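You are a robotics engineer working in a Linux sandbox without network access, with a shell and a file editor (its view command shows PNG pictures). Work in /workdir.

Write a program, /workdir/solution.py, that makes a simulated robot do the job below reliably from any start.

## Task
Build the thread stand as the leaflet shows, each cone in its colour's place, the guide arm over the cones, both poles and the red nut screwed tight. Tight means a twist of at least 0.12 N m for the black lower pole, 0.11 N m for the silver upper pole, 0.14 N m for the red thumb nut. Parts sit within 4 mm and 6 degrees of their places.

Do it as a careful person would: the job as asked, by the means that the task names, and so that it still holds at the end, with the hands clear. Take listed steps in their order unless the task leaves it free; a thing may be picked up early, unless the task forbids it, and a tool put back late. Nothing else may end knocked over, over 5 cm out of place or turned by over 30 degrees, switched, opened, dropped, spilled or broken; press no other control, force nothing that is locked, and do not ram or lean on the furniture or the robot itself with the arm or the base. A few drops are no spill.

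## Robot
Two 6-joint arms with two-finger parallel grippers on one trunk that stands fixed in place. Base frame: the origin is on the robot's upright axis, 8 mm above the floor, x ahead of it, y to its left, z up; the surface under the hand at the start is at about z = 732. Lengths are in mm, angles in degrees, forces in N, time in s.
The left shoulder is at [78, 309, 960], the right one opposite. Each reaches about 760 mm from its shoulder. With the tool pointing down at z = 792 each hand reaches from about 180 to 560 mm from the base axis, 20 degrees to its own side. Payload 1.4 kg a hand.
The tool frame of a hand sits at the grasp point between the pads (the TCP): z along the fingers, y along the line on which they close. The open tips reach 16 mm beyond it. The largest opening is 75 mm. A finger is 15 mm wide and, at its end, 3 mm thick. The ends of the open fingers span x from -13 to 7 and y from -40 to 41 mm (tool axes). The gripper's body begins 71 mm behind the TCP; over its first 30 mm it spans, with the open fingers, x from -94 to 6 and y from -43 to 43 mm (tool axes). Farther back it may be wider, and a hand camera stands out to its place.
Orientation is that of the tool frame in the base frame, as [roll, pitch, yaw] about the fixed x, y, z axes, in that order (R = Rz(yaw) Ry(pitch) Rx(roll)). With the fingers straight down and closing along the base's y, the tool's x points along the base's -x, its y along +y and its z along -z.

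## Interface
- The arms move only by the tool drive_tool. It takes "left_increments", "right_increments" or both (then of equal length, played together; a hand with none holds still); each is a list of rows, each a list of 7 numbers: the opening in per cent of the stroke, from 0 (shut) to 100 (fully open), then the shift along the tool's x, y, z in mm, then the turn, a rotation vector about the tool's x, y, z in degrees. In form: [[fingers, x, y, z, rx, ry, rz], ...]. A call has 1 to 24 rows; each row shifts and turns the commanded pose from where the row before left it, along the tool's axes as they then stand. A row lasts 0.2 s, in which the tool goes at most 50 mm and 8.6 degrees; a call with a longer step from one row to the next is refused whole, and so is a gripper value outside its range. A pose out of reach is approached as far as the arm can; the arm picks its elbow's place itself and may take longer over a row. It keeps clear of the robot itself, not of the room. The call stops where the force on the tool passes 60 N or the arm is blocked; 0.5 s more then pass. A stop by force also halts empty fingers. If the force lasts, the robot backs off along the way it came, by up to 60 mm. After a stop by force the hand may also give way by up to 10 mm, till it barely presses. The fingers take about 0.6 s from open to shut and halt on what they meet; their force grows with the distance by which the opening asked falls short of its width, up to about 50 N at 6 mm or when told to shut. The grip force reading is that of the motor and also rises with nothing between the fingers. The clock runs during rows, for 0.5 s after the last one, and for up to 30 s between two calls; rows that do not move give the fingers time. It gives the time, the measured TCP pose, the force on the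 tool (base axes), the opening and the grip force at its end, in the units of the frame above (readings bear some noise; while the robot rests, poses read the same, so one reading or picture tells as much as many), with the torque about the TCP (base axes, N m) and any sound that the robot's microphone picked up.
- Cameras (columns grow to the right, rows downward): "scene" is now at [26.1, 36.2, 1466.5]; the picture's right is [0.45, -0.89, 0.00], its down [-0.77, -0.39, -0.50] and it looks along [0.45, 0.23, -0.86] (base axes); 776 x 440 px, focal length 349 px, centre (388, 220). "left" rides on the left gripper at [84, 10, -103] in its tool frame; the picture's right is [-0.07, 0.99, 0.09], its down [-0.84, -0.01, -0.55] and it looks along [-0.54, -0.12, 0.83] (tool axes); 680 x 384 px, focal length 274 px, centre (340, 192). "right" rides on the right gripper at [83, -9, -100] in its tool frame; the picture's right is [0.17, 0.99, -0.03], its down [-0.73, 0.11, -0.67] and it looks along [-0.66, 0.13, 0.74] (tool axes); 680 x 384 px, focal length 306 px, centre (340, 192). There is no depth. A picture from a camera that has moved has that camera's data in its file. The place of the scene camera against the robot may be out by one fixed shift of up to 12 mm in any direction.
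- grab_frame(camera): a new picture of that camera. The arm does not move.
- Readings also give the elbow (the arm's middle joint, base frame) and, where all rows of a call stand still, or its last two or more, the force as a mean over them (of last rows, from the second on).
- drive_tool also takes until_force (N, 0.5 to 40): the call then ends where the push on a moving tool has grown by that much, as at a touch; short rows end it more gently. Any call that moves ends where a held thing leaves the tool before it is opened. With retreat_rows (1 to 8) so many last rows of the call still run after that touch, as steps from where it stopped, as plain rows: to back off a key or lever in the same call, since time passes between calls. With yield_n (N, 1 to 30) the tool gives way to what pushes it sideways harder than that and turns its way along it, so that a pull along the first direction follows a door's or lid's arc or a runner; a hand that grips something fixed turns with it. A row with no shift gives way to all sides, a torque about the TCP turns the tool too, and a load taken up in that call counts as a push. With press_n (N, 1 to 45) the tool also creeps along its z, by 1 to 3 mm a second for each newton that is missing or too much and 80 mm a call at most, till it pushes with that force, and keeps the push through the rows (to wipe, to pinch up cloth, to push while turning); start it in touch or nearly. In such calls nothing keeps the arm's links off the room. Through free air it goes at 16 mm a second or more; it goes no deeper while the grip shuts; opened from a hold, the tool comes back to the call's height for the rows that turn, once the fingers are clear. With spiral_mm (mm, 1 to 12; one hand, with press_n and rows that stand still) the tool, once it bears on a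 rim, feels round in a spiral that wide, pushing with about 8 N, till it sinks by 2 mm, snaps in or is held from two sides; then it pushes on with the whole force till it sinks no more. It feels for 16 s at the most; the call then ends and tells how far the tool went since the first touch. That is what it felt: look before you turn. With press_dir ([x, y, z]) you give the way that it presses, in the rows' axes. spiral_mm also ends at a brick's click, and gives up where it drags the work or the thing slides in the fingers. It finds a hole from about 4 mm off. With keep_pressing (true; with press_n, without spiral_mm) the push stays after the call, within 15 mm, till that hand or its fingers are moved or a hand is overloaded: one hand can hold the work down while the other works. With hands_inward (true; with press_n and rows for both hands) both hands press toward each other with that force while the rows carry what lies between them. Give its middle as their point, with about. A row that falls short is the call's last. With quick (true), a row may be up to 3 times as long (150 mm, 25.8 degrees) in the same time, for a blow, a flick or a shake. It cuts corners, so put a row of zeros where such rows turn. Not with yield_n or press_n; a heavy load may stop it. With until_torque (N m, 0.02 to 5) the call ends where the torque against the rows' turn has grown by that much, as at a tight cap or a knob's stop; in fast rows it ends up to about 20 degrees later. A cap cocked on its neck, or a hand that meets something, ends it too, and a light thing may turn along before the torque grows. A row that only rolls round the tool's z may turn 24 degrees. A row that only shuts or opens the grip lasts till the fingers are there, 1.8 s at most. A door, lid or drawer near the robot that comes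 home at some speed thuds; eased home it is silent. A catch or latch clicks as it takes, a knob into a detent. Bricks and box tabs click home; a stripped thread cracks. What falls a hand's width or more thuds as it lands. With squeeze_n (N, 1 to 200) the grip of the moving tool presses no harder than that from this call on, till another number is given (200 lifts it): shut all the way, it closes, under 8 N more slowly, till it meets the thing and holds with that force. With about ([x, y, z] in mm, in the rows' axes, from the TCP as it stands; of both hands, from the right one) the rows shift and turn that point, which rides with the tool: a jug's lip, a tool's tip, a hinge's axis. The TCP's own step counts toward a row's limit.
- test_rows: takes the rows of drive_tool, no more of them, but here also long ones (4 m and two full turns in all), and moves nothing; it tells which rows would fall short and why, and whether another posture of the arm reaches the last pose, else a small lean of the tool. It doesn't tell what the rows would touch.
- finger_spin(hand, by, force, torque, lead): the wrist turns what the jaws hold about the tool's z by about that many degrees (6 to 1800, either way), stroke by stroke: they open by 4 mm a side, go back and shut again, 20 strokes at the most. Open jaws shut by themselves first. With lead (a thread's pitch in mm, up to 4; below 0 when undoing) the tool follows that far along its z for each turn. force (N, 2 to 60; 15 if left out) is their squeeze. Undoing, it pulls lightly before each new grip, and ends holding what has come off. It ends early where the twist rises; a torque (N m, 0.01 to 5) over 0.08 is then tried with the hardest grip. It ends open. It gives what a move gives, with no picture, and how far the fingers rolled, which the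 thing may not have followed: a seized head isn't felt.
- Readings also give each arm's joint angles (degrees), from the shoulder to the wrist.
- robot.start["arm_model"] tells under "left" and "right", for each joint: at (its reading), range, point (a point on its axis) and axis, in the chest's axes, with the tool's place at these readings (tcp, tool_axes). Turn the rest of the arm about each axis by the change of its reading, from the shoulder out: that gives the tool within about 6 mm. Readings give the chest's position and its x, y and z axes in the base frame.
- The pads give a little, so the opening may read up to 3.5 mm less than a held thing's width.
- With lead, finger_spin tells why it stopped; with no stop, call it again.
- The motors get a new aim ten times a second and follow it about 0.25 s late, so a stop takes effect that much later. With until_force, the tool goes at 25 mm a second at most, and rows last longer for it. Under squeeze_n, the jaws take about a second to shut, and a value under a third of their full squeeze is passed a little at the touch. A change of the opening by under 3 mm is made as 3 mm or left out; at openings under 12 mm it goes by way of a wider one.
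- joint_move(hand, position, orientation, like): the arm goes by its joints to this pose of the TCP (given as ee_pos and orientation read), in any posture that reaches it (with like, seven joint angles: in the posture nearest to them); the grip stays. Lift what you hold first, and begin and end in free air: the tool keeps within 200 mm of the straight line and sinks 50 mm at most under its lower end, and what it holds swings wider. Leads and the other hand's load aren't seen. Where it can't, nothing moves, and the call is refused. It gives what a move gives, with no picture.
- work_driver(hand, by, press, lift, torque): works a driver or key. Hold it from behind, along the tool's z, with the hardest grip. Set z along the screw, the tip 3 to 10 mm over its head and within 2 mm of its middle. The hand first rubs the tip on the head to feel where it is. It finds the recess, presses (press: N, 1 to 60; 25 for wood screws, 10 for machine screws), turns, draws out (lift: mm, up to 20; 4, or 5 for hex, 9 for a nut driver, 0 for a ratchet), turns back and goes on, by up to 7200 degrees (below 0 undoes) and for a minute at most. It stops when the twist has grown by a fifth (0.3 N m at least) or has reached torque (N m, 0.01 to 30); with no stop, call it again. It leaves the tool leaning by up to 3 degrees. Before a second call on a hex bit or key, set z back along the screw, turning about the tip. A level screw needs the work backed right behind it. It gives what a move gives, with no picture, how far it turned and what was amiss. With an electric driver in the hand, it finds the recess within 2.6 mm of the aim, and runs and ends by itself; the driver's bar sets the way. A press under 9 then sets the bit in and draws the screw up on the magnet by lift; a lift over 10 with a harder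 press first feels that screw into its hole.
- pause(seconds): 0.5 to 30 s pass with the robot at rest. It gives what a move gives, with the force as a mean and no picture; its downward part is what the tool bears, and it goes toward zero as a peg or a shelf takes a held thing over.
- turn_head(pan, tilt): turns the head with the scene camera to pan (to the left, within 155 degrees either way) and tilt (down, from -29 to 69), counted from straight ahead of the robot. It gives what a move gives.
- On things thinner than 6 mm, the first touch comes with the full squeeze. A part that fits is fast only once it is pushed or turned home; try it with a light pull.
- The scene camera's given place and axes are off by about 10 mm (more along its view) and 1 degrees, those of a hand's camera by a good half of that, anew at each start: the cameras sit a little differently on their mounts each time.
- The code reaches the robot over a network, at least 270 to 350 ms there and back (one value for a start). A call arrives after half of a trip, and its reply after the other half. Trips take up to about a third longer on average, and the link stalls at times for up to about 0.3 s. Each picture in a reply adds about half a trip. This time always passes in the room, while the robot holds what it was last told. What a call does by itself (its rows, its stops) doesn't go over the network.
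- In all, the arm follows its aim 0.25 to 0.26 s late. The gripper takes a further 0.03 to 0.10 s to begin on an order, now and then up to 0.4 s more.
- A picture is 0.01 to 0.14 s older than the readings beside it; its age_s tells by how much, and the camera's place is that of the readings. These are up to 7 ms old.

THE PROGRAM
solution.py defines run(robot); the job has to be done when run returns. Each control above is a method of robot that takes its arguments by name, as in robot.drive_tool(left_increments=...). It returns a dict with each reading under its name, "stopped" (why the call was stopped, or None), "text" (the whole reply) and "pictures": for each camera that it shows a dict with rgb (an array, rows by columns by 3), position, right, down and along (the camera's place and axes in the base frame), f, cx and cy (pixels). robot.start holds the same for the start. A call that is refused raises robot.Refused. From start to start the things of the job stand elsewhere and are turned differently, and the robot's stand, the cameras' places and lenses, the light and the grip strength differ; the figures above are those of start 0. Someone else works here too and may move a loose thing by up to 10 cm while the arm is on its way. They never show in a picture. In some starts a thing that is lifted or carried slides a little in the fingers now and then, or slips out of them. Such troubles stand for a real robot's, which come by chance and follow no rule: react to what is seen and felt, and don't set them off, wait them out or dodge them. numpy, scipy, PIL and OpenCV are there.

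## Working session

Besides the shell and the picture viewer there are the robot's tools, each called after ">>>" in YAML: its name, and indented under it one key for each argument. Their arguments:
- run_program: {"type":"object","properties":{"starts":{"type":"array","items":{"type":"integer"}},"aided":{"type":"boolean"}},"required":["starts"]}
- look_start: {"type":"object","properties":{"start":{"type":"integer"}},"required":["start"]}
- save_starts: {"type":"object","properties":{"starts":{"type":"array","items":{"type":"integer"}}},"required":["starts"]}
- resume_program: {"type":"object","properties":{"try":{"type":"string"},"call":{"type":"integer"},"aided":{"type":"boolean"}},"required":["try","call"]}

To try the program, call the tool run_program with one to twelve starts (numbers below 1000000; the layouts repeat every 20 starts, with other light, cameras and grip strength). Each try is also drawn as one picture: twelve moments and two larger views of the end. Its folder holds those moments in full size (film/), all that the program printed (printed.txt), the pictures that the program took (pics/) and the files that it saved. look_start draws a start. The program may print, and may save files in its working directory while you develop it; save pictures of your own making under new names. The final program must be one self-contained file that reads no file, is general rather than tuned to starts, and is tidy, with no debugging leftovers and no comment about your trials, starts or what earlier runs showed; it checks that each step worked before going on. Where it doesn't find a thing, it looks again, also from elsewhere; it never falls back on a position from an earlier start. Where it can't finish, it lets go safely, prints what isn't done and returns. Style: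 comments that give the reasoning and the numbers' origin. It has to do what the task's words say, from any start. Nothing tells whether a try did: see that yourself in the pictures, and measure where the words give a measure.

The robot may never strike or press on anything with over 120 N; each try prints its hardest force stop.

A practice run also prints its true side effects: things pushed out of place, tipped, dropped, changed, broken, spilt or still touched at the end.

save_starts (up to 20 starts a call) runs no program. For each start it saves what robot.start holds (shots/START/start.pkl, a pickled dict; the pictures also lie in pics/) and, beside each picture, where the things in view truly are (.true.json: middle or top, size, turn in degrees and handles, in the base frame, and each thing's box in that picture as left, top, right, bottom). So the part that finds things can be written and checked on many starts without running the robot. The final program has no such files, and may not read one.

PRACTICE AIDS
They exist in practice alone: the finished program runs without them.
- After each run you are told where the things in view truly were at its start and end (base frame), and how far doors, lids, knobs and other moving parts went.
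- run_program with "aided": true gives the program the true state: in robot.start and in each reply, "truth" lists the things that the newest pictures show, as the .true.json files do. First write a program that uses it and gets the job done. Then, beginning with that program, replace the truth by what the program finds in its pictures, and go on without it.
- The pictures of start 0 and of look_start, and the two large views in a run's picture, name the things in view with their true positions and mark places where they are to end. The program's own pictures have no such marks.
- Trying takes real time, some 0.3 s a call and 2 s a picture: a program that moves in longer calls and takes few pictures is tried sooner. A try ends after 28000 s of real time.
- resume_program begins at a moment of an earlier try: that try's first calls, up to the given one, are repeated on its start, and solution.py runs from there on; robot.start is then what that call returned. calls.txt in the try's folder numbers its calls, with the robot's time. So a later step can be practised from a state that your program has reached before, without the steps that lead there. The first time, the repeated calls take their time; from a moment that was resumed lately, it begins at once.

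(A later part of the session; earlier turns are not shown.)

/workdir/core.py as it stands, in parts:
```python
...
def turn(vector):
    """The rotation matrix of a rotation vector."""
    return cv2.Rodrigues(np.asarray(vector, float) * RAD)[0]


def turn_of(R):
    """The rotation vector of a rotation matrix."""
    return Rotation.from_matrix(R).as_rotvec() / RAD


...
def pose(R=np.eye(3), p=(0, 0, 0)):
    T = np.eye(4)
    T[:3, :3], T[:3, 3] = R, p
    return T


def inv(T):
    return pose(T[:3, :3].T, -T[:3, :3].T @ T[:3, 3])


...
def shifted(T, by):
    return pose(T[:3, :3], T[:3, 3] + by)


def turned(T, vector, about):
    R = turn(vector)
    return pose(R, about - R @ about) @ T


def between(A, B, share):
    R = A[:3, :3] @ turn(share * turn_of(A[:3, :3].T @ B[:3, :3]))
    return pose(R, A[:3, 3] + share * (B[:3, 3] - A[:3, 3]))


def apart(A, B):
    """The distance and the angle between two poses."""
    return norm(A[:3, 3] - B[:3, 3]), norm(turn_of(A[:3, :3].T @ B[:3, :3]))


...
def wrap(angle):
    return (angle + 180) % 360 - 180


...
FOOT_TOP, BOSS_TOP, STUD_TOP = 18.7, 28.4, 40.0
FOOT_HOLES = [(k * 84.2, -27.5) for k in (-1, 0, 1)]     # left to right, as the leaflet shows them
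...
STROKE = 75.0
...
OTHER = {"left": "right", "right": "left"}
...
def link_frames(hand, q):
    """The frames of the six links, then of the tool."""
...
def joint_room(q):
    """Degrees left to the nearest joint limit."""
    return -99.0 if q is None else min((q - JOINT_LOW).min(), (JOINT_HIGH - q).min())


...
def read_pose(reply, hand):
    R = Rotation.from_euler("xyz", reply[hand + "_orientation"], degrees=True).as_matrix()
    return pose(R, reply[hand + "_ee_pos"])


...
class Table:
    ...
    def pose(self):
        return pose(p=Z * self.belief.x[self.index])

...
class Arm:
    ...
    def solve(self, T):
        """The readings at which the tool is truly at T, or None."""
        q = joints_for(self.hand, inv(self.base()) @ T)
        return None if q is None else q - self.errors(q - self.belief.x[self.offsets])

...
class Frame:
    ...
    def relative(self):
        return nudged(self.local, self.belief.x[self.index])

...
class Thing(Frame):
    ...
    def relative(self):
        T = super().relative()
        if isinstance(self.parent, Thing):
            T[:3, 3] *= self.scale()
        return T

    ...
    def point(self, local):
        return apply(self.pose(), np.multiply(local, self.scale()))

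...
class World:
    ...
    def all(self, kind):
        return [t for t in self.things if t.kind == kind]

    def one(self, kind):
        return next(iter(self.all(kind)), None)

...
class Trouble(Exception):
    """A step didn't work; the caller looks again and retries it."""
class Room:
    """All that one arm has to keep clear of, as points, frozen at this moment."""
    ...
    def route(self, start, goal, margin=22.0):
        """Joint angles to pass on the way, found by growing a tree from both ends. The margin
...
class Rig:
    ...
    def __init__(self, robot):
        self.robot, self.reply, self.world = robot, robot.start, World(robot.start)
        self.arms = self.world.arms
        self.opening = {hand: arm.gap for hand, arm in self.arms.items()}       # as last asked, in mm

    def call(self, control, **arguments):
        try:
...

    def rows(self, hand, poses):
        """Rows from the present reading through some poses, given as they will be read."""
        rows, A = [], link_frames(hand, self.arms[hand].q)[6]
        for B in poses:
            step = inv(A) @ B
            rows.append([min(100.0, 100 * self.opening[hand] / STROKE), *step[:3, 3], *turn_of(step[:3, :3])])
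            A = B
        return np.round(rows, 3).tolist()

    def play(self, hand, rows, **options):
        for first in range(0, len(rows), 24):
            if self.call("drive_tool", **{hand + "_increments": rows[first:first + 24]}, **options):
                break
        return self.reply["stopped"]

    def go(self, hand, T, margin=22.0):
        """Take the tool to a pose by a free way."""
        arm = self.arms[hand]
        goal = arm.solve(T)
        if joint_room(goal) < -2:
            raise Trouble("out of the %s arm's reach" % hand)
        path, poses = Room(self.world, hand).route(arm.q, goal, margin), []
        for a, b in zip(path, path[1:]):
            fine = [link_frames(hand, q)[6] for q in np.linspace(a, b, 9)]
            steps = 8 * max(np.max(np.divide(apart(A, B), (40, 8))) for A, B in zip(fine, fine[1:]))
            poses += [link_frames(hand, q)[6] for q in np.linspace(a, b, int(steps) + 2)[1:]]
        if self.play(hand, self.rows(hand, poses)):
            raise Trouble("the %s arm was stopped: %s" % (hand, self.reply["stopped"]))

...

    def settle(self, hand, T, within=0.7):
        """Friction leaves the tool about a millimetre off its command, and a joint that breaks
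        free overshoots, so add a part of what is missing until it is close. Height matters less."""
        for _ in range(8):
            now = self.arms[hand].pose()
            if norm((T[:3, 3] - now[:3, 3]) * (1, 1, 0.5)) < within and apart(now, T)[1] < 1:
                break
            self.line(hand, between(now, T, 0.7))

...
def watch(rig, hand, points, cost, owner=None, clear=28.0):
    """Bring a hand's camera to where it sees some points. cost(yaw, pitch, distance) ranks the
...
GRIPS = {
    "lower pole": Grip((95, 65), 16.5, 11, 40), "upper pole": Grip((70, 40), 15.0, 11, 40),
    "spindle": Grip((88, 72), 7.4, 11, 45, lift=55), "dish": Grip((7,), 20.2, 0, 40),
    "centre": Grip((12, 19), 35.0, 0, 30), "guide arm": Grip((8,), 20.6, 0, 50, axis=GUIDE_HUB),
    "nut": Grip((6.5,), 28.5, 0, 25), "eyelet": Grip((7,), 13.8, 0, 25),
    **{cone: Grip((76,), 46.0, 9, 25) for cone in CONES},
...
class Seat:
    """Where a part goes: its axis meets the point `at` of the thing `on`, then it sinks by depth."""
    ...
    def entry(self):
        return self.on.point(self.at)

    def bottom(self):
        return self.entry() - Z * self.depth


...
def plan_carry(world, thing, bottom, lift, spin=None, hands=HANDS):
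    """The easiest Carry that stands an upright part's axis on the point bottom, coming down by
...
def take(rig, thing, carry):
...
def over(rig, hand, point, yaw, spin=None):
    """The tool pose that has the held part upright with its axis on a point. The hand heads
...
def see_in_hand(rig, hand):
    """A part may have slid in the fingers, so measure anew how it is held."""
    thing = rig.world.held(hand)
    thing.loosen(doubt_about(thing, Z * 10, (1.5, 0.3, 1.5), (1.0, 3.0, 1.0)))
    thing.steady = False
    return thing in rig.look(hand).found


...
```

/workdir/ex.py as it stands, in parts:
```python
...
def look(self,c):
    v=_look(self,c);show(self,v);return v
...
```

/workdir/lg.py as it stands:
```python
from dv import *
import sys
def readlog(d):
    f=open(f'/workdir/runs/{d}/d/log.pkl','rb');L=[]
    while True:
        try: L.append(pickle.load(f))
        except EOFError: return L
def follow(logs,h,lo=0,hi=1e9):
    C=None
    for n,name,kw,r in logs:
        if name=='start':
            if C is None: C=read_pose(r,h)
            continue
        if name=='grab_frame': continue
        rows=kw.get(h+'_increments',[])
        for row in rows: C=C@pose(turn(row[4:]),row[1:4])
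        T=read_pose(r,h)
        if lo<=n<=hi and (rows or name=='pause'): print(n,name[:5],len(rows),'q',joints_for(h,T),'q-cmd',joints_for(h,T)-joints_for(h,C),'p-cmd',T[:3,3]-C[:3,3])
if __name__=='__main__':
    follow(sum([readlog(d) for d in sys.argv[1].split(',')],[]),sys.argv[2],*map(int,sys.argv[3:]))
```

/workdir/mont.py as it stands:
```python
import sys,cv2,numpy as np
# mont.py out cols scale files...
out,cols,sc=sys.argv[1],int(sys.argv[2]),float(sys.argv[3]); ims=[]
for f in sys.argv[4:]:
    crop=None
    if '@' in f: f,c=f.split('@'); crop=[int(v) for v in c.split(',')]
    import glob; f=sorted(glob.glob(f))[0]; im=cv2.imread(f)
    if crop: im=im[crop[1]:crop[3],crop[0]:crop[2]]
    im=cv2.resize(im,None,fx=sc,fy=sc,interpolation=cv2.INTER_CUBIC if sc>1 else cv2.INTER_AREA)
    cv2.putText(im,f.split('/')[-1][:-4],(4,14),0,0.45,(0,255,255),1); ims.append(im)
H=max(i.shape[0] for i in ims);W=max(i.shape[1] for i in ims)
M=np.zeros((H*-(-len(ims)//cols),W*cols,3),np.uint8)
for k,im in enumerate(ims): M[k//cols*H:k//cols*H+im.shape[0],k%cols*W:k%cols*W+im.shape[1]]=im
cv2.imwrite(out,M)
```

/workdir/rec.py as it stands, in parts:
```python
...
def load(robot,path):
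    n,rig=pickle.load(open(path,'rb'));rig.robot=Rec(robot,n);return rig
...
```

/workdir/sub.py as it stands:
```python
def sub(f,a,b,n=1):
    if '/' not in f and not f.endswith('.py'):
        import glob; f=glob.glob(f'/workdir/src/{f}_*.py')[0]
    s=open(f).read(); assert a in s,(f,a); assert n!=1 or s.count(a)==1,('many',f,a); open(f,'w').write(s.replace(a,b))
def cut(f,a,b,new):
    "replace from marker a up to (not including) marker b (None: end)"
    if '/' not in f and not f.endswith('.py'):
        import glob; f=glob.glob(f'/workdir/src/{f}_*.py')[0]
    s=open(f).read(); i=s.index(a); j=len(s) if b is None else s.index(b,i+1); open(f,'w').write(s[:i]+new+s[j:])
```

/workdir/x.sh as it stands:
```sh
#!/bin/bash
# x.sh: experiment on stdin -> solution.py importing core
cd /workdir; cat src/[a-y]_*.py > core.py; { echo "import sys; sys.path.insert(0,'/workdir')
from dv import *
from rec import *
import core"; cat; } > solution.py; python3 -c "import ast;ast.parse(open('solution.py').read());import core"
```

```bash
cd /workdir && python3 - <<'E'
import pickle
f=open('runs/014_start0/d/log.pkl','rb')
while True:
    try: n,name,kw,r=pickle.load(f)
    except EOFError: break
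    if 685<=n<=689: print(n,name,{k:(v if 'incr' not in k else v[:7]) for k,v in kw.items()},'\n',r['text'][:520].replace('\n',' | '),[(t['name'][:9],t['centre'],t['yaw'],t['tilt']) for t in (r.get('truth') or [])],list(r['pictures']),'\n')
E
ls runs/014_start0 runs/014_start0/d | head -40; ls runs/014_start0/d | grep 068
```

```text
685 drive_tool {'left_increments': [[0.0, 0.0, 0.0, 0.0, 0.0, 0.0, 0.0], [0.0, 0.0, 0.0, 0.0, 0.0, 0.0, 0.0], [0.0, 0.0, 0.0, 0.0, 0.0, 0.0, 0.0]], 'press_n': 8, 'press_dir': [0.7978, -0.0143, 0.6028], 'spiral_mm': 3} 
 t: 1308.2 | left_ee_pos: [562.6, 200.6, 1026.4] | left_orientation: [180.0, 59.6, 172.6] | left_force: [-10.2, 1.4, 11.4] | left_mean force: [-3.07, 0.57, 9.28] | left_ft_torque: [0.17, -0.08, -0.11] | left_finger_gap: 29.3 | left_finger_force: 22.5 | left_joint angles: [12.3, 12.6, 0.0, 98.3, 9.6, 94.2, 2.5] | left_elbow: [135.9, 282.9, 1217.9] | right_ee_pos: [196.3, -582.6, 1028.3] | right_orientation: [-176.4, 24.0, 122.8] | right_force: [-0.3, 0.4, 0.0] | right_mean force: [0.16, -0.24, -0.15] | right_ft_torque: [0.01, -0.02, -0.01] | righ [('steel spi', [466.0, 238.0, 788.0], -114.0, 2), ('black con', [465.0, 238.0, 760.0], -1.0, 0), ('white con', [507.0, 164.0, 782.0], 108.0, 0), ('teal thre', [467.0, 239.0, 807.0], -151.0, 0), ('steel spi', [508.0, 164.0, 788.0], 42.0, 2), ('black con', [548.0, 91.0, 759.0], 139.0, 0), ('white con', [466.0, 238.0, 782.0], 74.0, 0), ('orange th', [508.0, 164.0, 807.0], 130.0, 0), ('steel spi', [549.0, 91.0, 788.0], -126.0, 2), ('black con', [507.0, 165.0, 759.0], 92.0, 0), ('white con', [549.0, 91.0, 782.0], -37.0, 0), ('cream thr', [550.0, 91.0, 807.0], -162.0, 0), ('green gui', [540.0, 181.0, 989.0], -59.0, 2), ('pink thre', [440.0, -313.0, 739.0], -61.0, 0), ('pink thre', [288.0, -6.0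, 739.0], 115.0, 0), ('black low', [570.0, 201.0, 826.0], -149.0, 0)] [] 

686 drive_tool {'left_increments': [[0.0, 0.0, 0.0, 0.0, 0.0, 0.0, 0.0], [0.0, 0.0, 0.0, 0.0, 0.0, 0.0, 0.0], [0.0, 0.0, 0.0, 0.0, 0.0, 0.0, 0.0], [0.0, 0.0, 0.0, 0.0, 0.0, 0.0, 0.0], [0.0, 0.0, 0.0, 0.0, 0.0, 0.0, 0.0], [0.0, 0.0, 0.0, 0.0, 0.0, 0.0, 0.0]], 'press_n': 8.0, 'press_dir': [0.8604, -0.0057, 0.5097]} 
 t: 1310.3 | left_ee_pos: [562.7, 200.7, 1026.6] | left_orientation: [-179.8, 59.3, 172.5] | left_force: [-9.3, 0.3, 12.0] | left_mean force: [-9.58, 0.7, 11.19] | left_ft_torque: [0.02, -0.02, -0.09] | left_finger_gap: 29.3 | left_finger_force: 22.2 | left_joint angles: [12.2, 12.8, 0.0, 97.9, 10.1, 93.8, 2.4] | left_elbow: [136.9, 282.8, 1216.8] | right_ee_pos: [196.4, -582.5, 1028.3] | right_orientation: [-176.4, 24.0, 122.8] | right_force: [0.3, -0.2, -0.5] | right_mean force: [-0.12, -0.23, -0.1] | right_ft_torque: [0.01, -0.02, 0.01] | rig [('steel spi', [466.0, 238.0, 788.0], -114.0, 2), ('black con', [465.0, 238.0, 759.0], -1.0, 0), ('white con', [508.0, 164.0, 782.0], 108.0, 0), ('teal thre', [467.0, 239.0, 807.0], -151.0, 0), ('steel spi', [508.0, 164.0, 788.0], 42.0, 2), ('black con', [548.0, 91.0, 759.0], 139.0, 0), ('white con', [466.0, 238.0, 782.0], 74.0, 0), ('orange th', [508.0, 164.0, 807.0], 130.0, 0), ('steel spi', [549.0, 91.0, 788.0], -126.0, 2), ('black con', [507.0, 165.0, 759.0], 92.0, 0), ('white con', [549.0, 91.0, 782.0], -37.0, 0), ('cream thr', [550.0, 91.0, 807.0], -162.0, 0), ('green gui', [540.0, 181.0, 989.0], -59.0, 2), ('pink thre', [440.0, -313.0, 739.0], -61.0, 0), ('pink thre', [288.0, -6.0, 739.0], 115.0, 0), ('black low', [570.0, 201.0, 826.0], -149.0, 0)] [] 

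687 drive_tool {'left_increments': [[62.0, 0, 0, 0, 0, 0, 0]]} 
 t: 1311.6 | left_ee_pos: [552.6, 204.0, 1006.0] | left_orientation: [-179.9, 54.5, 172.6] | left_force: [-2.7, 0.3, -0.7] | left_mean force: [-4.71, 0.39, 3.94] | left_ft_torque: [0.03, -0.05, -0.03] | left_finger_gap: 46.3 | left_finger_force: 0.0 | left_joint angles: [12.0, 13.7, 0.0, 98.1, 13.8, 93.6, 2.7] | left_elbow: [141.1, 283.1, 1217.0] | right_ee_pos: [196.4, -582.6, 1028.3] | right_orientation: [-176.4, 24.0, 122.8] | right_force: [-0.6, 0.4, -0.5] | right_mean force: [0.24, -0.27, -0.21] | right_ft_torque: [0.02, -0.03, 0.01] | righ [('steel spi', [466.0, 238.0, 788.0], -114.0, 2), ('black con', [465.0, 238.0, 759.0], -1.0, 0), ('white con', [508.0, 164.0, 782.0], 108.0, 0), ('teal thre', [467.0, 239.0, 807.0], -151.0, 0), ('steel spi', [508.0, 164.0, 788.0], 42.0, 2), ('black con', [548.0, 91.0, 759.0], 139.0, 0), ('white con', [466.0, 238.0, 782.0], 74.0, 0), ('orange th', [508.0, 164.0, 807.0], 130.0, 0), ('steel spi', [549.0, 91.0, 788.0], -126.0, 2), ('black con', [507.0, 165.0, 759.0], 92.0, 0), ('white con', [549.0, 91.0, 782.0], -37.0, 0), ('cream thr', [550.0, 91.0, 807.0], -162.0, 0), ('green gui', [538.0, 181.0, 989.0], -59.0, 2), ('pink thre', [440.0, -313.0, 739.0], -61.0, 0), ('pink thre', [288.0, -6.0, 739.0], 115.0, 0), ('black low', [570.0, 201.0, 826.0], -149.0, 0)] [] 

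688 drive_tool {'left_increments': [[62.0, -1.913, 0.479, -8.645, -0.001, 0.01, 0.001], [62.0, -1.924, 0.477, -8.639, -0.0, 0.007, 0.001], [62.0, -1.922, 0.478, -8.64, -0.0, 0.007, 0.001], [62.0, -1.921, 0.478, -8.641, -0.0, 0.007, 0.001], [62.0, -1.919, 0.478, -8.642, -0.0, 0.007, 0.001], [62.0, -1.918, 0.478, -8.642, -0.0, 0.007, 0.001]]} 
 t: 1313.7 | left_ee_pos: [516.9, 212.2, 1039.5] | left_orientation: [179.9, 53.0, 172.5] | left_force: [0.3, -0.3, -2.6] | left_ft_torque: [-0.02, -0.06, -0.03] | left_finger_gap: 46.3 | left_finger_force: 0.0 | left_joint angles: [11.9, 6.1, 0.0, 98.4, 22.7, 93.6, 2.7] | left_elbow: [107.2, 290.0, 1223.3] | right_ee_pos: [196.4, -582.6, 1028.3] | right_orientation: [-176.4, 24.0, 122.8] | right_force: [0.2, 0.1, -0.2] | right_ft_torque: [-0.03, 0.0, 0.01] | right_finger_gap: 53.3 | right_finger_force: 0.0 | right_joint angles: [-62.9, -2.9, 0. [('steel spi', [466.0, 238.0, 788.0], -114.0, 2), ('black con', [465.0, 238.0, 759.0], -1.0, 0), ('white con', [508.0, 164.0, 782.0], 108.0, 0), ('teal thre', [467.0, 239.0, 807.0], -151.0, 0), ('steel spi', [508.0, 164.0, 788.0], 42.0, 2), ('black con', [548.0, 91.0, 759.0], 139.0, 0), ('white con', [466.0, 238.0, 782.0], 74.0, 0), ('orange th', [508.0, 164.0, 807.0], 130.0, 0), ('steel spi', [549.0, 91.0, 788.0], -126.0, 2), ('black con', [507.0, 165.0, 759.0], 92.0, 0), ('white con', [549.0, 91.0, 782.0], -37.0, 0), ('cream thr', [550.0, 91.0, 807.0], -162.0, 0), ('green gui', [535.0, 188.0, 989.0], -70.0, 2), ('pink thre', [440.0, -313.0, 739.0], -61.0, 0), ('pink thre', [288.0, -6.0, 739.0], 115.0, 0), ('black low', [570.0, 201.0, 826.0], -149.0, 0)] [] 

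689 grab_frame {'camera': 'left'} 
 taken [('steel spi', [466.0, 238.0, 788.0], -114.0, 2), ('black con', [465.0, 238.0, 759.0], -1.0, 0), ('white con', [508.0, 164.0, 782.0], 108.0, 0), ('teal thre', [467.0, 239.0, 807.0], -151.0, 0), ('steel spi', [508.0, 164.0, 788.0], 42.0, 2), ('black con', [548.0, 91.0, 759.0], 139.0, 0), ('white con', [466.0, 238.0, 782.0], 74.0, 0), ('orange th', [508.0, 164.0, 807.0], 130.0, 0), ('steel spi', [549.0, 91.0, 788.0], -126.0, 2), ('black con', [507.0, 165.0, 759.0], 92.0, 0), ('white con', [549.0, 91.0, 782.0], -37.0, 0), ('cream thr', [550.0, 91.0, 807.0], -162.0, 0), ('green gui', [535.0, 188.0, 989.0], -70.0, 2), ('pink thre', [638.0, -120.0, 739.0], 45.0, 0), ('pink thre', [440.0, -313.0, 739.0], -61.0, 0), ('pink thre', [288.0, -6.0, 739.0], 115.0, 0)] ['left'] 

runs/014_start0:
calls.txt
d
film
film.png
pics
printed.txt
solution.py

runs/014_start0/d:
0535_left.png
0538_left.png
0540_left.png
0546_left.png
0548_left.png
0555_left.png
0558_left.png
0560_left.png
0566_left.png
0574_left.png
0580_left.png
0586_left.png
0592_left.png
0599_left.png
0604_left.png
0610_left.png
0616_left.png
0622_left.png
0633_left.png
0636_left.png
0638_left.png
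0650_left.png
0652_left.png
0659_left.png
0660_left.png
0663_left.png
0665_left.png
0670_left.png
0672_left.png
0677_left.png
0689_left.png
o0689.png
```

```bash
cd /workdir && python3 - <<'E'
from lg import *
for d in ('013_start0','014_start0'):
    L=[l for l in readlog(d) if l[1]!='grab_frame']
    for a,b,c in zip(L,L[1:],L[2:]):
        if 'press_n' in a[2] and not any(any(r[1:]) for k,v in a[2].items() if 'incr' in k for r in v):
            h='left' if 'left_increments' in a[2] else 'right'
            rows=b[2].get(h+'_increments',[])
            A=read_pose(a[3],h);C=A.copy()
            for row in rows: C=C@pose(turn(row[4:]),row[1:4])
            B=read_pose(b[3],h)
            if 'press_n' in b[2]: continue
            print(d[:3],a[0],h,'press',a[2]['press_n'],'F',a[3][h+'_force'],'-> next',len(rows),'open' if rows and rows[0][0]>0 else '','moved-cmd',B[:3,3]-C[:3,3],'%.1f'%apart(B,C)[1],'F',b[3][h+'_force'])
E
```

```text
013 67 left press 8.0 F [-4.1, 0.4, 7.9] -> next 1 open moved-cmd [-0.3  0.5 -1.3] 0.1 F [-4.2, 1.3, 1.8]
013 169 left press 6 F [-1.7, 0.3, 6.3] -> next 3  moved-cmd [-1.16  0.33 -4.47] 0.2 F [0.0, 0.3, -3.0]
013 182 left press 8 F [-3.7, -0.4, 8.2] -> next 3  moved-cmd [-7.77  2.83 -8.37] 2.6 F [0.4, -0.2, -2.8]
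013 194 left press 8 F [-0.5, -1.3, 9.6] -> next 3  moved-cmd [-7.66  1.53 -9.57] 2.3 F [-0.5, -0.7, -2.5]
013 206 left press 8.0 F [-4.0, 0.2, 9.4] -> next 1 open moved-cmd [-5.2  2.7 -5.3] 1.2 F [-1.2, -0.8, 2.3]
013 227 left press 6 F [-0.5, 0.8, 10.0] -> next 3  moved-cmd [-3.68  1.88 -8.68] 1.4 F [3.8, -1.9, -2.3]
013 238 left press 8 F [3.1, 1.3, 6.2] -> next 3  moved-cmd [-10.     3.58 -12.79] 3.5 F [1.0, -0.6, 1.2]
013 252 left press 8 F [-0.6, -0.4, 10.7] -> next 3  moved-cmd [ -7.23   3.1  -11.7 ] 3.1 F [1.1, 0.8, 0.2]
013 265 left press 8.0 F [-2.4, 0.2, 7.7] -> next 1 open moved-cmd [-0.2  0.9 -1.4] 0.1 F [-0.6, 0.7, 2.7]
013 294 right press 8.0 F [-1.5, -1.9, 9.7] -> next 1 open moved-cmd [ 0.1  0.  -3.5] 0.2 F [-1.2, -0.7, 2.6]
013 319 left press 6 F [-0.3, 1.1, 2.4] -> next 15  moved-cmd [-0.07  0.34 -1.34] 0.3 F [-1.9, -0.4, 2.5]
013 321 left press 8.0 F [0.8, -0.4, -3.0] -> next 1 open moved-cmd [-0.5 -0.1 -0.3] 0.1 F [2.3, -0.3, -3.3]
013 343 left press 6 F [1.7, -0.4, 2.2] -> next 15  moved-cmd [ 0.94  0.27 -1.23] 0.1 F [-2.5, -0.1, 2.6]
013 345 left press 8.0 F [-2.5, 0.4, 1.7] -> next 1 open moved-cmd [ 0.3 -1.   0.4] 0.1 F [0.3, -0.7, 0.6]
013 371 left press 6 F [0.6, -0.2, 1.8] -> next 14  moved-cmd [ 0.45  0.76 -0.3 ] 0.2 F [-0.2, -0.2, 1.5]
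013 373 left press 8.0 F [-7.0, 4.4, 9.9] -> next 1 open moved-cmd [1.3 0.9 0.3] 0.6 F [-5.9, 3.3, 6.4]
013 394 left press 6 F [-1.1, -0.4, 2.5] -> next 12  moved-cmd [-0.45 -0.19 -0.46] 0.1 F [3.2, -1.2, 0.0]
013 396 left press 8.0 F [-3.4, 0.4, 6.3] -> next 1 open moved-cmd [-1.  -0.6 -1.1] 0.3 F [0.8, -0.7, 0.9]
013 423 right press 6 F [-5.7, -6.4, 4.5] -> next 3  moved-cmd [-2.52 -3.78 -9.37] 1.5 F [-3.8, -5.3, -1.2]
013 431 right press 8.0 F [-7.5, -7.9, 10.4] -> next 1 open moved-cmd [-1.  -1.  -6.5] 0.5 F [-0.7, -1.0, 0.9]
013 461 left press 6 F [1.7, -1.7, 1.2] -> next 11  moved-cmd [-0.04 -0.08  0.14] 0.2 F [0.7, -0.8, 2.3]
013 463 left press 8.0 F [-1.0, 1.5, 9.3] -> next 1 open moved-cmd [ 0.7 -1.2 -2. ] 0.3 F [-0.1, 1.3, 2.5]
013 481 left press 6 F [-0.4, -0.4, 0.8] -> next 12  moved-cmd [ 2.01 -0.21  0.25] 0.1 F [0.0, 0.3, 0.8]
013 483 left press 8.0 F [-3.5, 0.6, 7.7] -> next 1 open moved-cmd [2.7 1.1 0. ] 1.0 F [-1.0, -0.1, 3.2]
013 504 left press 6 F [0.7, 0.5, 0.0] -> next 12  moved-cmd [ 1.91 -0.35 -0.37] 0.1 F [0.1, -0.2, 0.8]
013 506 left press 8.0 F [-1.3, 0.0, 4.8] -> next 1 open moved-cmd [ 0.9 -0.1 -0.4] 0.3 F [-0.2, -0.9, 1.6]
013 530 left press 6 F [-0.5, 0.1, 1.4] -> next 12  moved-cmd [ 0.99 -0.49 -0.43] 0.0 F [1.0, 0.3, 0.4]
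013 532 left press 8.0 F [-2.0, 0.6, 7.6] -> next 1 open moved-cmd [ 1.3 -1.3 -1.1] 0.5 F [0.1, 0.2, 1.6]
014 552 left press 8.0 F [-7.2, 2.6, 8.9] -> next 1 open moved-cmd [ 1.   0.2 -2.6] 0.4 F [-1.2, 0.4, 2.0]
014 654 left press 6 F [7.2, -2.1, 3.2] -> next 3  moved-cmd [-0.08 -0.4  -0.25] 0.2 F [6.8, -1.4, 2.2]
014 656 left press 8.0 F [2.2, -0.7, 10.2] -> next 1 open moved-cmd [-0.6  0.4 -3.5] 0.4 F [-1.5, 0.3, 0.9]
014 675 left press 6 F [-0.5, -0.4, 7.5] -> next 3  moved-cmd [-0.03 -0.1  -6.6 ] 0.5 F [0.1, 0.3, -2.5]
014 686 left press 8.0 F [-9.3, 0.3, 12.0] -> next 1 open moved-cmd [-10.1   3.3 -20.6] 4.8 F [-2.7, 0.3, -0.7]
014 843 left press 6 F [1.2, 1.2, 8.6] -> next 3  moved-cmd [ 0.77 -0.14 -3.28] 0.2 F [-3.2, 0.2, -3.1]
014 859 left press 8.0 F [-2.4, -1.6, 10.1] -> next 1 open moved-cmd [-6.2 -3.7  0.2] 1.8 F [-7.8, -3.5, 8.2]
014 882 right press 8.0 F [2.9, 1.1, 5.3] -> next 1 open moved-cmd [2.1 1.  2.5] 0.8 F [5.0, 3.1, 3.7]
```

```bash
cd /workdir
python3 - <<'E'
from sub import *
cut('f','    def rows(self','    def play(','''    def rows(self, hand, angles):
        """The rows that lead through a series of joint readings."""
        poses, opening = [link_frames(hand, q)[6] for q in angles], min(100.0, 100 * self.opening[hand] / STROKE)
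        steps = [inv(A) @ B for A, B in zip(poses, poses[1:])]
        return np.round([[opening, *step[:3, 3], *turn_of(step[:3, :3])] for step in steps], 3).tolist()

''')
cut('f','        path, poses = Room','    def settle(','''        path, angles = Room(self.world, hand).route(arm.q, goal, margin), [self.aims.pop(hand, arm.q), arm.q]
        for a, b in zip(path, path[1:]):
            fine = [link_frames(hand, q)[6] for q in np.linspace(a, b, 9)]
            steps = 8 * max(np.max(np.divide(apart(A, B), (40, 8))) for A, B in zip(fine, fine[1:]))
            angles += list(np.linspace(a, b, int(steps) + 2)[1:])
        if self.play(hand, self.rows(hand, angles)):
            raise Trouble("the %s arm was stopped: %s" % (hand, self.reply["stopped"]))

    def line(self, hand, *goals, step=12.0, touching=False, **options):
        """Take the tool straight through some poses, step mm in a row. Returns why it was stopped, if it was.
        The soft arm presses with about 1.3 N for each mm that its aim lies beyond what it touches, so with
        touching that aim is remembered, and the next move begins by taking it back."""
        arm = self.arms[hand]
        angles = [self.aims.get(hand, arm.solve(arm.pose()))]
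        for A, B in zip((arm.pose(angles[0]), *goals), goals):
            count = int(np.max(np.divide(apart(A, B), (step, min(1.5 * step, 7.5))))) + 1
            angles += [arm.solve(between(A, B, share)) for share in np.linspace(0, 1, count + 1)[1:]]
        if min(map(joint_room, angles[1:])) < min(-3, joint_room(arm.q) - 1):
            raise Trouble("out of the %s arm's reach" % hand)
        self.aims.pop(hand, None)
        if not self.play(hand, self.rows(hand, angles), **options) and touching:
            self.aims[hand] = angles[-1]
        return self.reply["stopped"]

    def relax(self, hand):
        """Stop pressing, or the hand would spring forward as it lets go."""
        if hand in self.aims:
            self.line(hand, self.arms[hand].pose())

''')
sub('f','''       # as last asked, in mm
''','''       # as last asked, in mm
        self.aims = {}
''')
E
./x.sh <<'E'
from ex import *
def run(robot):
    rig=load(robot,'/workdir/runs/013_start0/d/ck_screwed.pkl');w=rig.world;foot=w.one('foot');rig.aims={}
    GRIPS['spindle'].heights=(58,72)
    t=sorted(w.all('spindle'),key=lambda t:-t.pose()[1,3])[0];seat=Seat('spindle',foot,(*FOOT_HOLES[1],FOOT_TOP),18)
    c=plan_carry(w,t,seat.bottom(),34);print(vars(c));h=c.hand;arm=rig.arms[h];yaw=c.put_yaw
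    take(rig,t,c)
    u=turn(Z*yaw)@X;v=np.cross(Z,u)
    def aim(up,du=0,dv=0,tilt=0,az=0):
        p=seat.entry()+Z*up+du*u+dv*v
        return turned(over(rig,h,p,yaw),turn(Z*az)@v*tilt,p)
    def at():
        e=t.point([0,0,0])-seat.entry();return np.array([e@u,e@v,e[2]])
    rig.go(h,aim(16));see_in_hand(rig,h)
    watch(rig,OTHER[h],seat.entry()+Z*2,lambda y,p,d:abs(abs(wrap(y-yaw))-90)/2+abs(p-25)/2+d/4);rig.look(OTHER[h])
    for name in 'ABC':
      for du,dv in ((0,0),(0,0),(1,0),(-1,0),(0,1),(0,-1),(2,0),(-2,0),(0,1.7),(0,-1.7)):
        tilt,s=(12,-1.5) if name=='B' else (0,0)
        r0=t.relative();see_in_hand(rig,h);rig.look(OTHER[h]);piv=apart(r0,t.relative())
        rig.line(h,aim(3,du+s,dv,tilt),step=5);rig.settle(h,aim(3,du+s,dv,tilt));L=[at()]
        if name=='A':
            rig.line(h,aim(-7,du,dv),step=2,touching=True)
        if name=='B':
            rig.line(h,aim(-4,du+s,dv,tilt),aim(-5,du+2,dv,tilt),step=2,touching=True);L+=[at()]
            rig.line(h,aim(-6,du+1,dv,-2),aim(-7,du,dv),step=2,touching=True)
        if name=='C':
            rig.line(h,aim(-4,du,dv),step=2,touching=True);L+=[at()]
            rig.line(h,*[aim(-4-k/20,du+r*np.cos(k*.8),dv+r*np.sin(k*.8)) for k in range(40) for r in [1+k/8]],aim(-7,du,dv),step=6,touching=True)
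        L+=[at()];print(rig.robot.n,name,du,dv,*L,'IN' if at()[2]<-4 else '--',rig.reply[h+'_force'],'piv %.1f %.1f'%piv)
        rig.relax(h);rig.line(h,shifted(arm.pose(),Z*(9-at()[2])),step=5)
E
```

```text
(no output)
```

>>> resume_program:
  try: "013_start0"
  call: 151
  aided: true

```text
start 0: the program ran to its end; ended at 746 s after 299 calls; force stops 0; side effects: stand spindle0 is still touched; picture: runs/015_start0/film.png
truly, at the start (base frame, mm): steel spindle middle [493.0, -98.0, 792.0], turned -142.0 degrees; black cone dish middle [275.0, 515.0, 740.0], turned 13.0 degrees; white cone centre middle [302.0, 310.0, 746.0], turned 131.0 degrees; teal thread cone middle [412.0, 394.0, 784.0], turned -138.0 degrees; steel spindle middle [491.0, -145.0, 792.0], turned 8.0 degrees; black cone dish middle [434.0, 552.0, 740.0], turned -176.0 degrees; white cone centre middle [626.0, 305.0, 746.0], turned 83.0 degrees; orange thread cone middle [499.0, 386.0, 784.0], turned 168.0 degrees; steel spindle middle [489.0, -193.0, 792.0], turned -153.0 degrees; black cone dish middle [568.0, 515.0, 740.0], turned 115.0 degrees; white cone centre middle [572.0, 684.0, 746.0], turned 36.0 degrees; cream thread cone middle [337.0, 412.0, 784.0], turned -96.0 degrees; green guide arm middle [390.0, 30.0, 741.0], turned -104.0 degrees; pink thread eyelet middle [638.0, -120.0, 739.0], turned 45.0 degrees; pink thread eyelet middle [440.0, -313.0, 739.0], turned -61.0 degrees; pink thread eyelet middle [288.0, -6.0, 739.0], turned 115.0 degrees
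truly, at the end (base frame, mm): steel spindle middle [489.0, 167.0, 818.0], turned -106.0 degrees; black cone dish middle [275.0, 515.0, 740.0], turned 13.0 degrees; white cone centre middle [302.0, 310.0, 746.0], turned 131.0 degrees; teal thread cone middle [412.0, 394.0, 784.0], turned -138.0 degrees; steel spindle middle [491.0, -145.0, 792.0], turned 8.0 degrees; black cone dish middle [434.0, 552.0, 740.0], turned -176.0 degrees; white cone centre middle [626.0, 305.0, 746.0], turned 83.0 degrees; orange thread cone middle [499.0, 386.0, 784.0], turned 168.0 degrees; steel spindle middle [489.0, -193.0, 792.0], turned -153.0 degrees; black cone dish middle [568.0, 515.0, 740.0], turned 115.0 degrees; cream thread cone middle [337.0, 412.0, 784.0], turned -96.0 degrees; green guide arm middle [390.0, 30.0, 741.0], turned -104.0 degrees; pink thread eyelet middle [638.0, -120.0, 739.0], turned 45.0 degrees; pink thread eyelet middle [440.0, -313.0, 739.0], turned -61.0 degrees; pink thread eyelet middle [288.0, -6.0, 739.0], turned 115.0 degrees; black lower pole middle [564.0, 202.0, 826.0], turned -152.0 degrees
 [-7.1, 3.2, 15.7] piv 3.6 3.5
215 A 0 -1 [-0.26 -1.28  4.16] [ 8.15 -1.29 -0.06] -- [-4.5, 1.9, 12.3] piv 2.6 2.3
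225 A 2 0 [2.54 0.05 2.87] [ 5.73 -0.57 -1.63] -- [-3.9, 1.8, 12.5] piv 1.2 1.0
231 A -2 0 [-1.64  0.14  3.47] [-1.66  0.01 -2.15] -- [-0.4, -0.5, 8.1] piv 1.2 0.4
239 A 0 1.7 [-0.32  1.97  2.45] [ 1.51  2.13 -2.84] -- [-5.8, 1.9, 9.6] piv 0.4 0.5
247 A 0 -1.7 [-0.51 -1.79  2.55] [ 0.19 -2.88 -4.67] IN [0.5, -0.3, 7.6] piv 1.5 1.9
256 B 0 0 [-1.28 -0.53  3.79] [ 0.22 -0.31 -5.88] [ 2.94 -0.96 -3.25] -- [-4.6, 2.9, 5.2] piv 2.2 1.3
266 B 0 0 [-1.42 -0.34  2.14] [ 1.26  0.67 -3.73] [-0.42 -0.93 -5.51] IN [-4.9, 0.9, 0.6] piv 4.3 4.4
276 B 1 0 [-1.06 -0.06  2.78] [ 3.04 -0.5  -5.26] [-0.16 -0.09 -7.46] IN [-3.9, 1.4, 0.9] piv 2.7 2.3
285 B -1 0 [-2.65  0.23  4.16] [ 0.7   0.08 -6.21] [-1.99  0.2  -8.21] IN [-4.9, 1.3, 0.4] piv 2.5 1.6
295 B 0 1 [-1.85  1.1   2.53] [ 1.87  0.58 -4.92] [ 0.42 -0.51 -6.49] IN [-4.1, 3.3, 0.5] piv 3.0 2.5
309 B 0 -1 [-1.28 -1.68  3.07] [ 1.88 -0.82 -2.98] [ 2.29 -0.89 -4.32] IN [-4.1, 1.7, 0.2] piv 3.4 1.3
318 B 2 0 [1.05 0.09 2.98] [ 1.67 -0.35 -5.69] [ 0.5  -1.85 -6.7 ] IN [-3.5, 2.5, 0.9] piv 2.6 2.1
326 B -2 0 [-2.85 -0.07  4.14] [-0.37  0.61 -5.19] [-3.19  0.42 -7.11] IN [-3.3, 1.3, 0.1] piv 1.0 1.5
336 B 0 1.7 [-1.18  1.28  2.8 ] [-1.09  2.12 -6.38] [-0.23  1.01 -6.02] IN [-3.6, 1.4, -0.3] piv 1.0 1.3
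344 B 0 -1.7 [-1.34 -1.89  3.36] [ 0.18 -1.38 -5.5 ] [ 0.35 -1.79 -6.19] IN [-2.4, 1.2, 2.0] piv 0.4 0.9
356 C 0 0 [0.44 0.49 2.94] [ 0.49  0.24 -4.52] [-1.99  0.43 -8.45] IN [4.7, -2.4, -3.3] piv 1.1 0.3
366 C 0 0 [-0.24  0.78  2.8 ] [-0.43 -0.28 -1.79] [-0.32 -0.29 -8.08] IN [3.6, -1.7, -2.3] piv 2.2 1.1
375 C 1 0 [0.95 0.28 3.49] [ 0.79  1.47 -3.97] [-0.56  0.36 -9.46] IN [3.2, -2.1, -0.8] piv 2.6 1.7
384 C -1 0 [-1.13  0.01  4.03] [-0.84  1.16 -4.39] [-1.4   1.17 -9.58] IN [4.8, -1.9, -2.9] piv 2.5 0.7
396 C 0 1 [0.32 0.89 3.12] [ 0.25  1.25 -4.03] [-0.44  0.95 -9.64] IN [5.2, -1.2, -2.4] piv 1.1 1.8
408 C 0 -1 [ 0.6  -0.88  2.98] [-0.19 -0.15 -1.48] [-1.56 -1.97 -7.43] IN [4.1, -2.1, -2.5] piv 1.5 0.9
420 C 2 0 [2.2  0.19 1.74] [ 1.   -0.28 -3.43] [ 1.01 -0.83 -8.23] IN [4.9, -2.1, -2.2] piv 2.6 2.3
429 C -2 0 [-2.5   0.6   3.38] [-1.01 -0.36 -1.63] [-2.35 -0.28 -6.95] IN [5.1, -2.4, -2.1] piv 0.8 0.3
438 C 0 1.7 [-0.31  2.2   2.49] [ 0.52  1.38 -4.19] [-1.54  1.87 -8.55] IN [3.6, -2.0, -2.2] piv 0.3 0.6
448 C 0 -1.7 [-0.45 -1.7   2.58] [-0.45 -1.84 -4.22] [-0.61 -2.35 -8.34] IN [3.7, -2.1, -2.7] piv 2.1 1.3
```

```bash
cd /workdir && head -8 runs/015_start0/printed.txt; python3 - <<'E'
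from lg import *
last=None
for n,name,kw,r in readlog('015_start0'):
    T=[(t['centre'],t['tilt']) for t in (r.get('truth') or []) if 'spindle' in t['name'] and t['centre'][1]>100 and t['centre'][2]<808]
    P=[(t['centre'],t['yaw']) for t in (r.get('truth') or []) if 'lower' in t['name']]
    if T and name!='grab_frame': print(n,T[0],P and P[0],end=' | ')
E
ls runs/015_start0/d/o* | tr '\n' ' ' | sed 's/runs.015_start0.d.//g'
```

```text
{'cost': np.float64(6.014454801191533), 'hand': 'left', 'height': 58, 'pitch': 42, 'take_yaw': np.float64(-42.35142446186635), 'put_yaw': np.float64(-6.503580136343736)}
175 A 0 0 [ 0.28 -0.18  3.24] [ 0.67  0.34 -5.92] IN [-2.0, 0.1, 1.6] piv 1.7 0.6
182 A 0 0 [ 0.12 -0.28  2.98] [ 2.38 -0.39 -0.06] -- [-7.8, 0.7, 16.2] piv 3.0 2.8
190 A 1 0 [1.05 0.23 2.7 ] [ 3.83 -0.09 -4.23] IN [0.3, 0.4, 1.6] piv 1.3 2.5
199 A -1 0 [-0.18 -0.1   3.85] [4.76 1.38 0.45] -- [-9.1, 2.1, 12.7] piv 3.7 5.2
207 A 0 1 [0.34 1.5  3.93] [8.02 0.74 0.35] -- [-7.1, 3.2, 15.7] piv 3.6 3.5
215 A 0 -1 [-0.26 -1.28  4.16] [ 8.15 -1.29 -0.06] -- [-4.5, 1.9, 12.3] piv 2.6 2.3
225 A 2 0 [2.54 0.05 2.87] [ 5.73 -0.57 -1.63] -- [-3.9, 1.8, 12.5] piv 1.2 1.0
173 ([508.0, 163.0, 807.0], 2) [] | 174 ([506.0, 164.0, 805.0], 2) [] | 175 ([506.0, 164.0, 797.0], 2) [] | 176 ([506.0, 164.0, 797.0], 2) [] | 177 ([505.0, 164.0, 807.0], 2) [] | 181 ([505.0, 163.0, 804.0], 5) [] | 182 ([508.0, 162.0, 803.0], 4) [] | 183 ([508.0, 163.0, 803.0], 4) [] | 184 ([507.0, 163.0, 805.0], 5) [] | 187 ([508.0, 163.0, 807.0], 7) [] | 188 ([508.0, 164.0, 805.0], 7) [] | 189 ([508.0, 164.0, 803.0], 8) [] | 190 ([511.0, 164.0, 797.0], 7) [] | 191 ([511.0, 164.0, 796.0], 7) [] | 192 ([504.0, 168.0, 797.0], 8) [] | 196 ([499.0, 170.0, 806.0], 2) [] | 197 ([500.0, 170.0, 806.0], 2) [] | 198 ([499.0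, 170.0, 804.0], 2) [] | 199 ([502.0, 169.0, 803.0], 6) [] | 200 ([503.0, 169.0, 803.0], 6) [] | 201 ([501.0, 170.0, 804.0], 6) [] | 204 ([499.0, 171.0, 805.0], 9) [] | 205 ([498.0, 171.0, 803.0], 10) [] | 206 ([498.0, 171.0, 803.0], 10) [] | 207 ([505.0, 170.0, 802.0], 16) [] | 208 ([505.0, 169.0, 802.0], 17) [] | 209 ([503.0, 169.0, 802.0], 17) [] | 212 ([497.0, 169.0, 802.0], 16) [] | 213 ([497.0, 169.0, 802.0], 16) [] | 214 ([497.0, 169.0, 802.0], 16) [] | 215 ([503.0, 168.0, 800.0], 23) [] | 216 ([504.0, 168.0, 800.0], 23) [] | 217 ([502.0, 169.0, 802.0], 24) [] | 220 ([499.0, 170.0, 803.0], 25) [] | 221 ([498.0, 170.0, 802.0], 25) [] | 222 ([497.0, 170.0, 801.0], 25) [] | 223 ([497.0, 170.0, 801.0], 25) [] | 224 ([498.0, 169.0, 801.0], 25) [] | 225 ([501.0, 169.0, 798.0], 29) [] | 226 ([501.0, 169.0, 798.0], 29) [] | 227 ([500.0, 170.0, 803.0], 29) [] | 230 ([493.0, 170.0, 802.0], 30) [] | 231 ([494.0, 169.0, 798.0], 30) [] | 232 ([494.0, 169.0, 798.0], 30) [] | 233 ([493.0, 170.0, 806.0], 30) [] | 236 ([494.0, 170.0, 805.0], 30) [] | 237 ([494.0, 171.0, 803.0], 30) [] | 238 ([495.0, 170.0, 802.0], 30) [] | 239 ([496.0, 170.0, 798.0], 30) [] | 240 ([498.0, 169.0, 798.0], 30) [] | 241 ([498.0, 170.0, 805.0], 31) [] | 244 ([497.0, 170.0, 807.0], 32) [] | 245 ([495.0, 170.0, 803.0], 33) [] | 246 ([495.0, 170.0, 802.0], 33) [] | 247 ([496.0, 168.0, 796.0], 33) [] | 248 ([496.0, 168.0, 796.0], 33) [] | 249 ([496.0, 167.0, 805.0], 33) [] | 252 ([502.0, 167.0, 804.0], 44) [] | 253 ([503.0, 167.0, 802.0], 44) [] | 254 ([503.0, 167.0, 802.0], 44) [] | 255 ([504.0, 166.0, 792.0], 44) [] | 256 ([497.0, 169.0, 796.0], 34) [] | 257 ([497.0, 168.0, 796.0], 34) [] | 258 ([495.0, 169.0, 804.0], 34) [] | 261 ([503.0, 167.0, 805.0], 51) [] | 262 ([503.0, 167.0, 805.0], 51) [] | 263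 ([502.0, 167.0, 801.0], 52) [] | 264 ([502.0, 167.0, 802.0], 52) [] | 265 ([505.0, 168.0, 796.0], 51) [] | 266 ([493.0, 170.0, 795.0], 39) [] | 267 ([493.0, 170.0, 795.0], 39) [] | 268 ([493.0, 169.0, 807.0], 39) [] | 272 ([506.0, 166.0, 807.0], 54) [] | 273 ([506.0, 166.0, 806.0], 54) [] | 274 ([504.0, 167.0, 805.0], 54) [] | 275 ([508.0, 166.0, 797.0], 53) [] | 276 ([495.0, 170.0, 795.0], 41) [] | 277 ([493.0, 171.0, 794.0], 41) [] | 284 ([506.0, 167.0, 798.0], 52) [] | 285 ([492.0, 169.0, 797.0], 40) [] | 286 ([492.0, 169.0, 796.0], 40) [] | 294 ([506.0, 167.0, 803.0], 49) [] | 295 ([493.0, 170.0, 801.0], 37) [] | 296 ([491.0, 169.0, 799.0], 37) [] | 309 ([493.0, 169.0, 807.0], 35) [] | 310 ([493.0, 169.0, 807.0], 36) [] | 318 ([489.0, 168.0, 807.0], 35) [] | 319 ([488.0, 167.0, 806.0], 35) [] | 326 ([485.0, 171.0, 805.0], 33) [] | 327 ([484.0, 171.0, 805.0], 33) [] | 335 ([499.0, 170.0, 806.0], 44) [] | 336 ([487.0, 171.0, 806.0], 32) [] | 337 ([487.0, 171.0, 806.0], 32) [] | 343 ([499.0, 166.0, 807.0], 43) [] | 344 ([487.0, 169.0, 805.0], 31) [] | 345 ([487.0, 168.0, 805.0], 31) [] | 354 ([486.0, 170.0, 807.0], 30) [] | 355 ([488.0, 166.0, 807.0], 30) [] | 356 ([483.0, 170.0, 802.0], 31) [] | 357 ([481.0, 171.0, 800.0], 31) [] | 366 ([486.0, 168.0, 802.0], 30) [] | 367 ([486.0, 168.0, 803.0], 30) [] | 373 ([487.0, 170.0, 807.0], 32) [] | 374 ([490.0, 166.0, 807.0], 31) [] | 375 ([485.0, 169.0, 801.0], 32) [] | 376 ([486.0, 169.0, 802.0], 32) [] | 382 ([487.0, 170.0, 807.0], 31) [] | 383 ([491.0, 166.0, 807.0], 30) [] | 384 ([486.0, 170.0, 801.0], 31) [] | 385 ([487.0, 170.0, 802.0], 31) [] | 394 ([490.0, 170.0, 807.0], 32) [] | 395 ([495.0, 167.0, 807.0], 32) [] | 396 ([489.0, 170.0, 800.0], 33) [] | 397 ([489.0, 170.0, 800.0], 32) [] | 408 ([487.0, 166.0, 803.0],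 33) [] | 409 ([487.0, 166.0, 804.0], 34) [] | 420 ([490.0, 167.0, 803.0], 31) [] | 421 ([490.0, 167.0, 803.0], 31) [] | 429 ([486.0, 168.0, 804.0], 31) [] | 430 ([485.0, 168.0, 804.0], 31) [] | 438 ([487.0, 170.0, 803.0], 31) [] | 439 ([486.0, 170.0, 802.0], 31) [] | 446 ([489.0, 168.0, 807.0], 29) [] | 448 ([488.0, 166.0, 802.0], 29) [] | 449 ([489.0, 167.0, 803.0], 29) [] | o0154.png o0156.png o0166.png o0169.png o0170.png o0171.png o0178.png o0179.png o0185.png o0186.png o0193.png o0194.png o0202.png o0203.png o0210.png o0211.png o0218.png o0219.png o0228.png o0229.png o0234.png o0235.png o0242.png o0243.png o0250.png o0251.png o0259.png o0260.png o0269.png o0270.png o0279.png o0280.png o0288.png o0289.png o0298.png o0299.png o0312.png o0313.png o0321.png o0322.png o0329.png o0330.png o0339.png o0340.png o0347.png o0348.png o0359.png o0360.png o0369.png o0370.png o0378.png o0379.png o0387.png o0388.png o0399.png o0400.png o0411.png o0412.png o0423.png o0424.png o0432.png o0433.png o0441.png o0442.png 
```

```bash
cd /workdir && D=runs/015_start0/d; python3 mont.py v/m1.png 2 0.62 $D/o0170.png $D/o0171.png $D/o0185.png $D/o0186.png $D/o0202.png $D/o0203.png
```

```text
(no output)
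```

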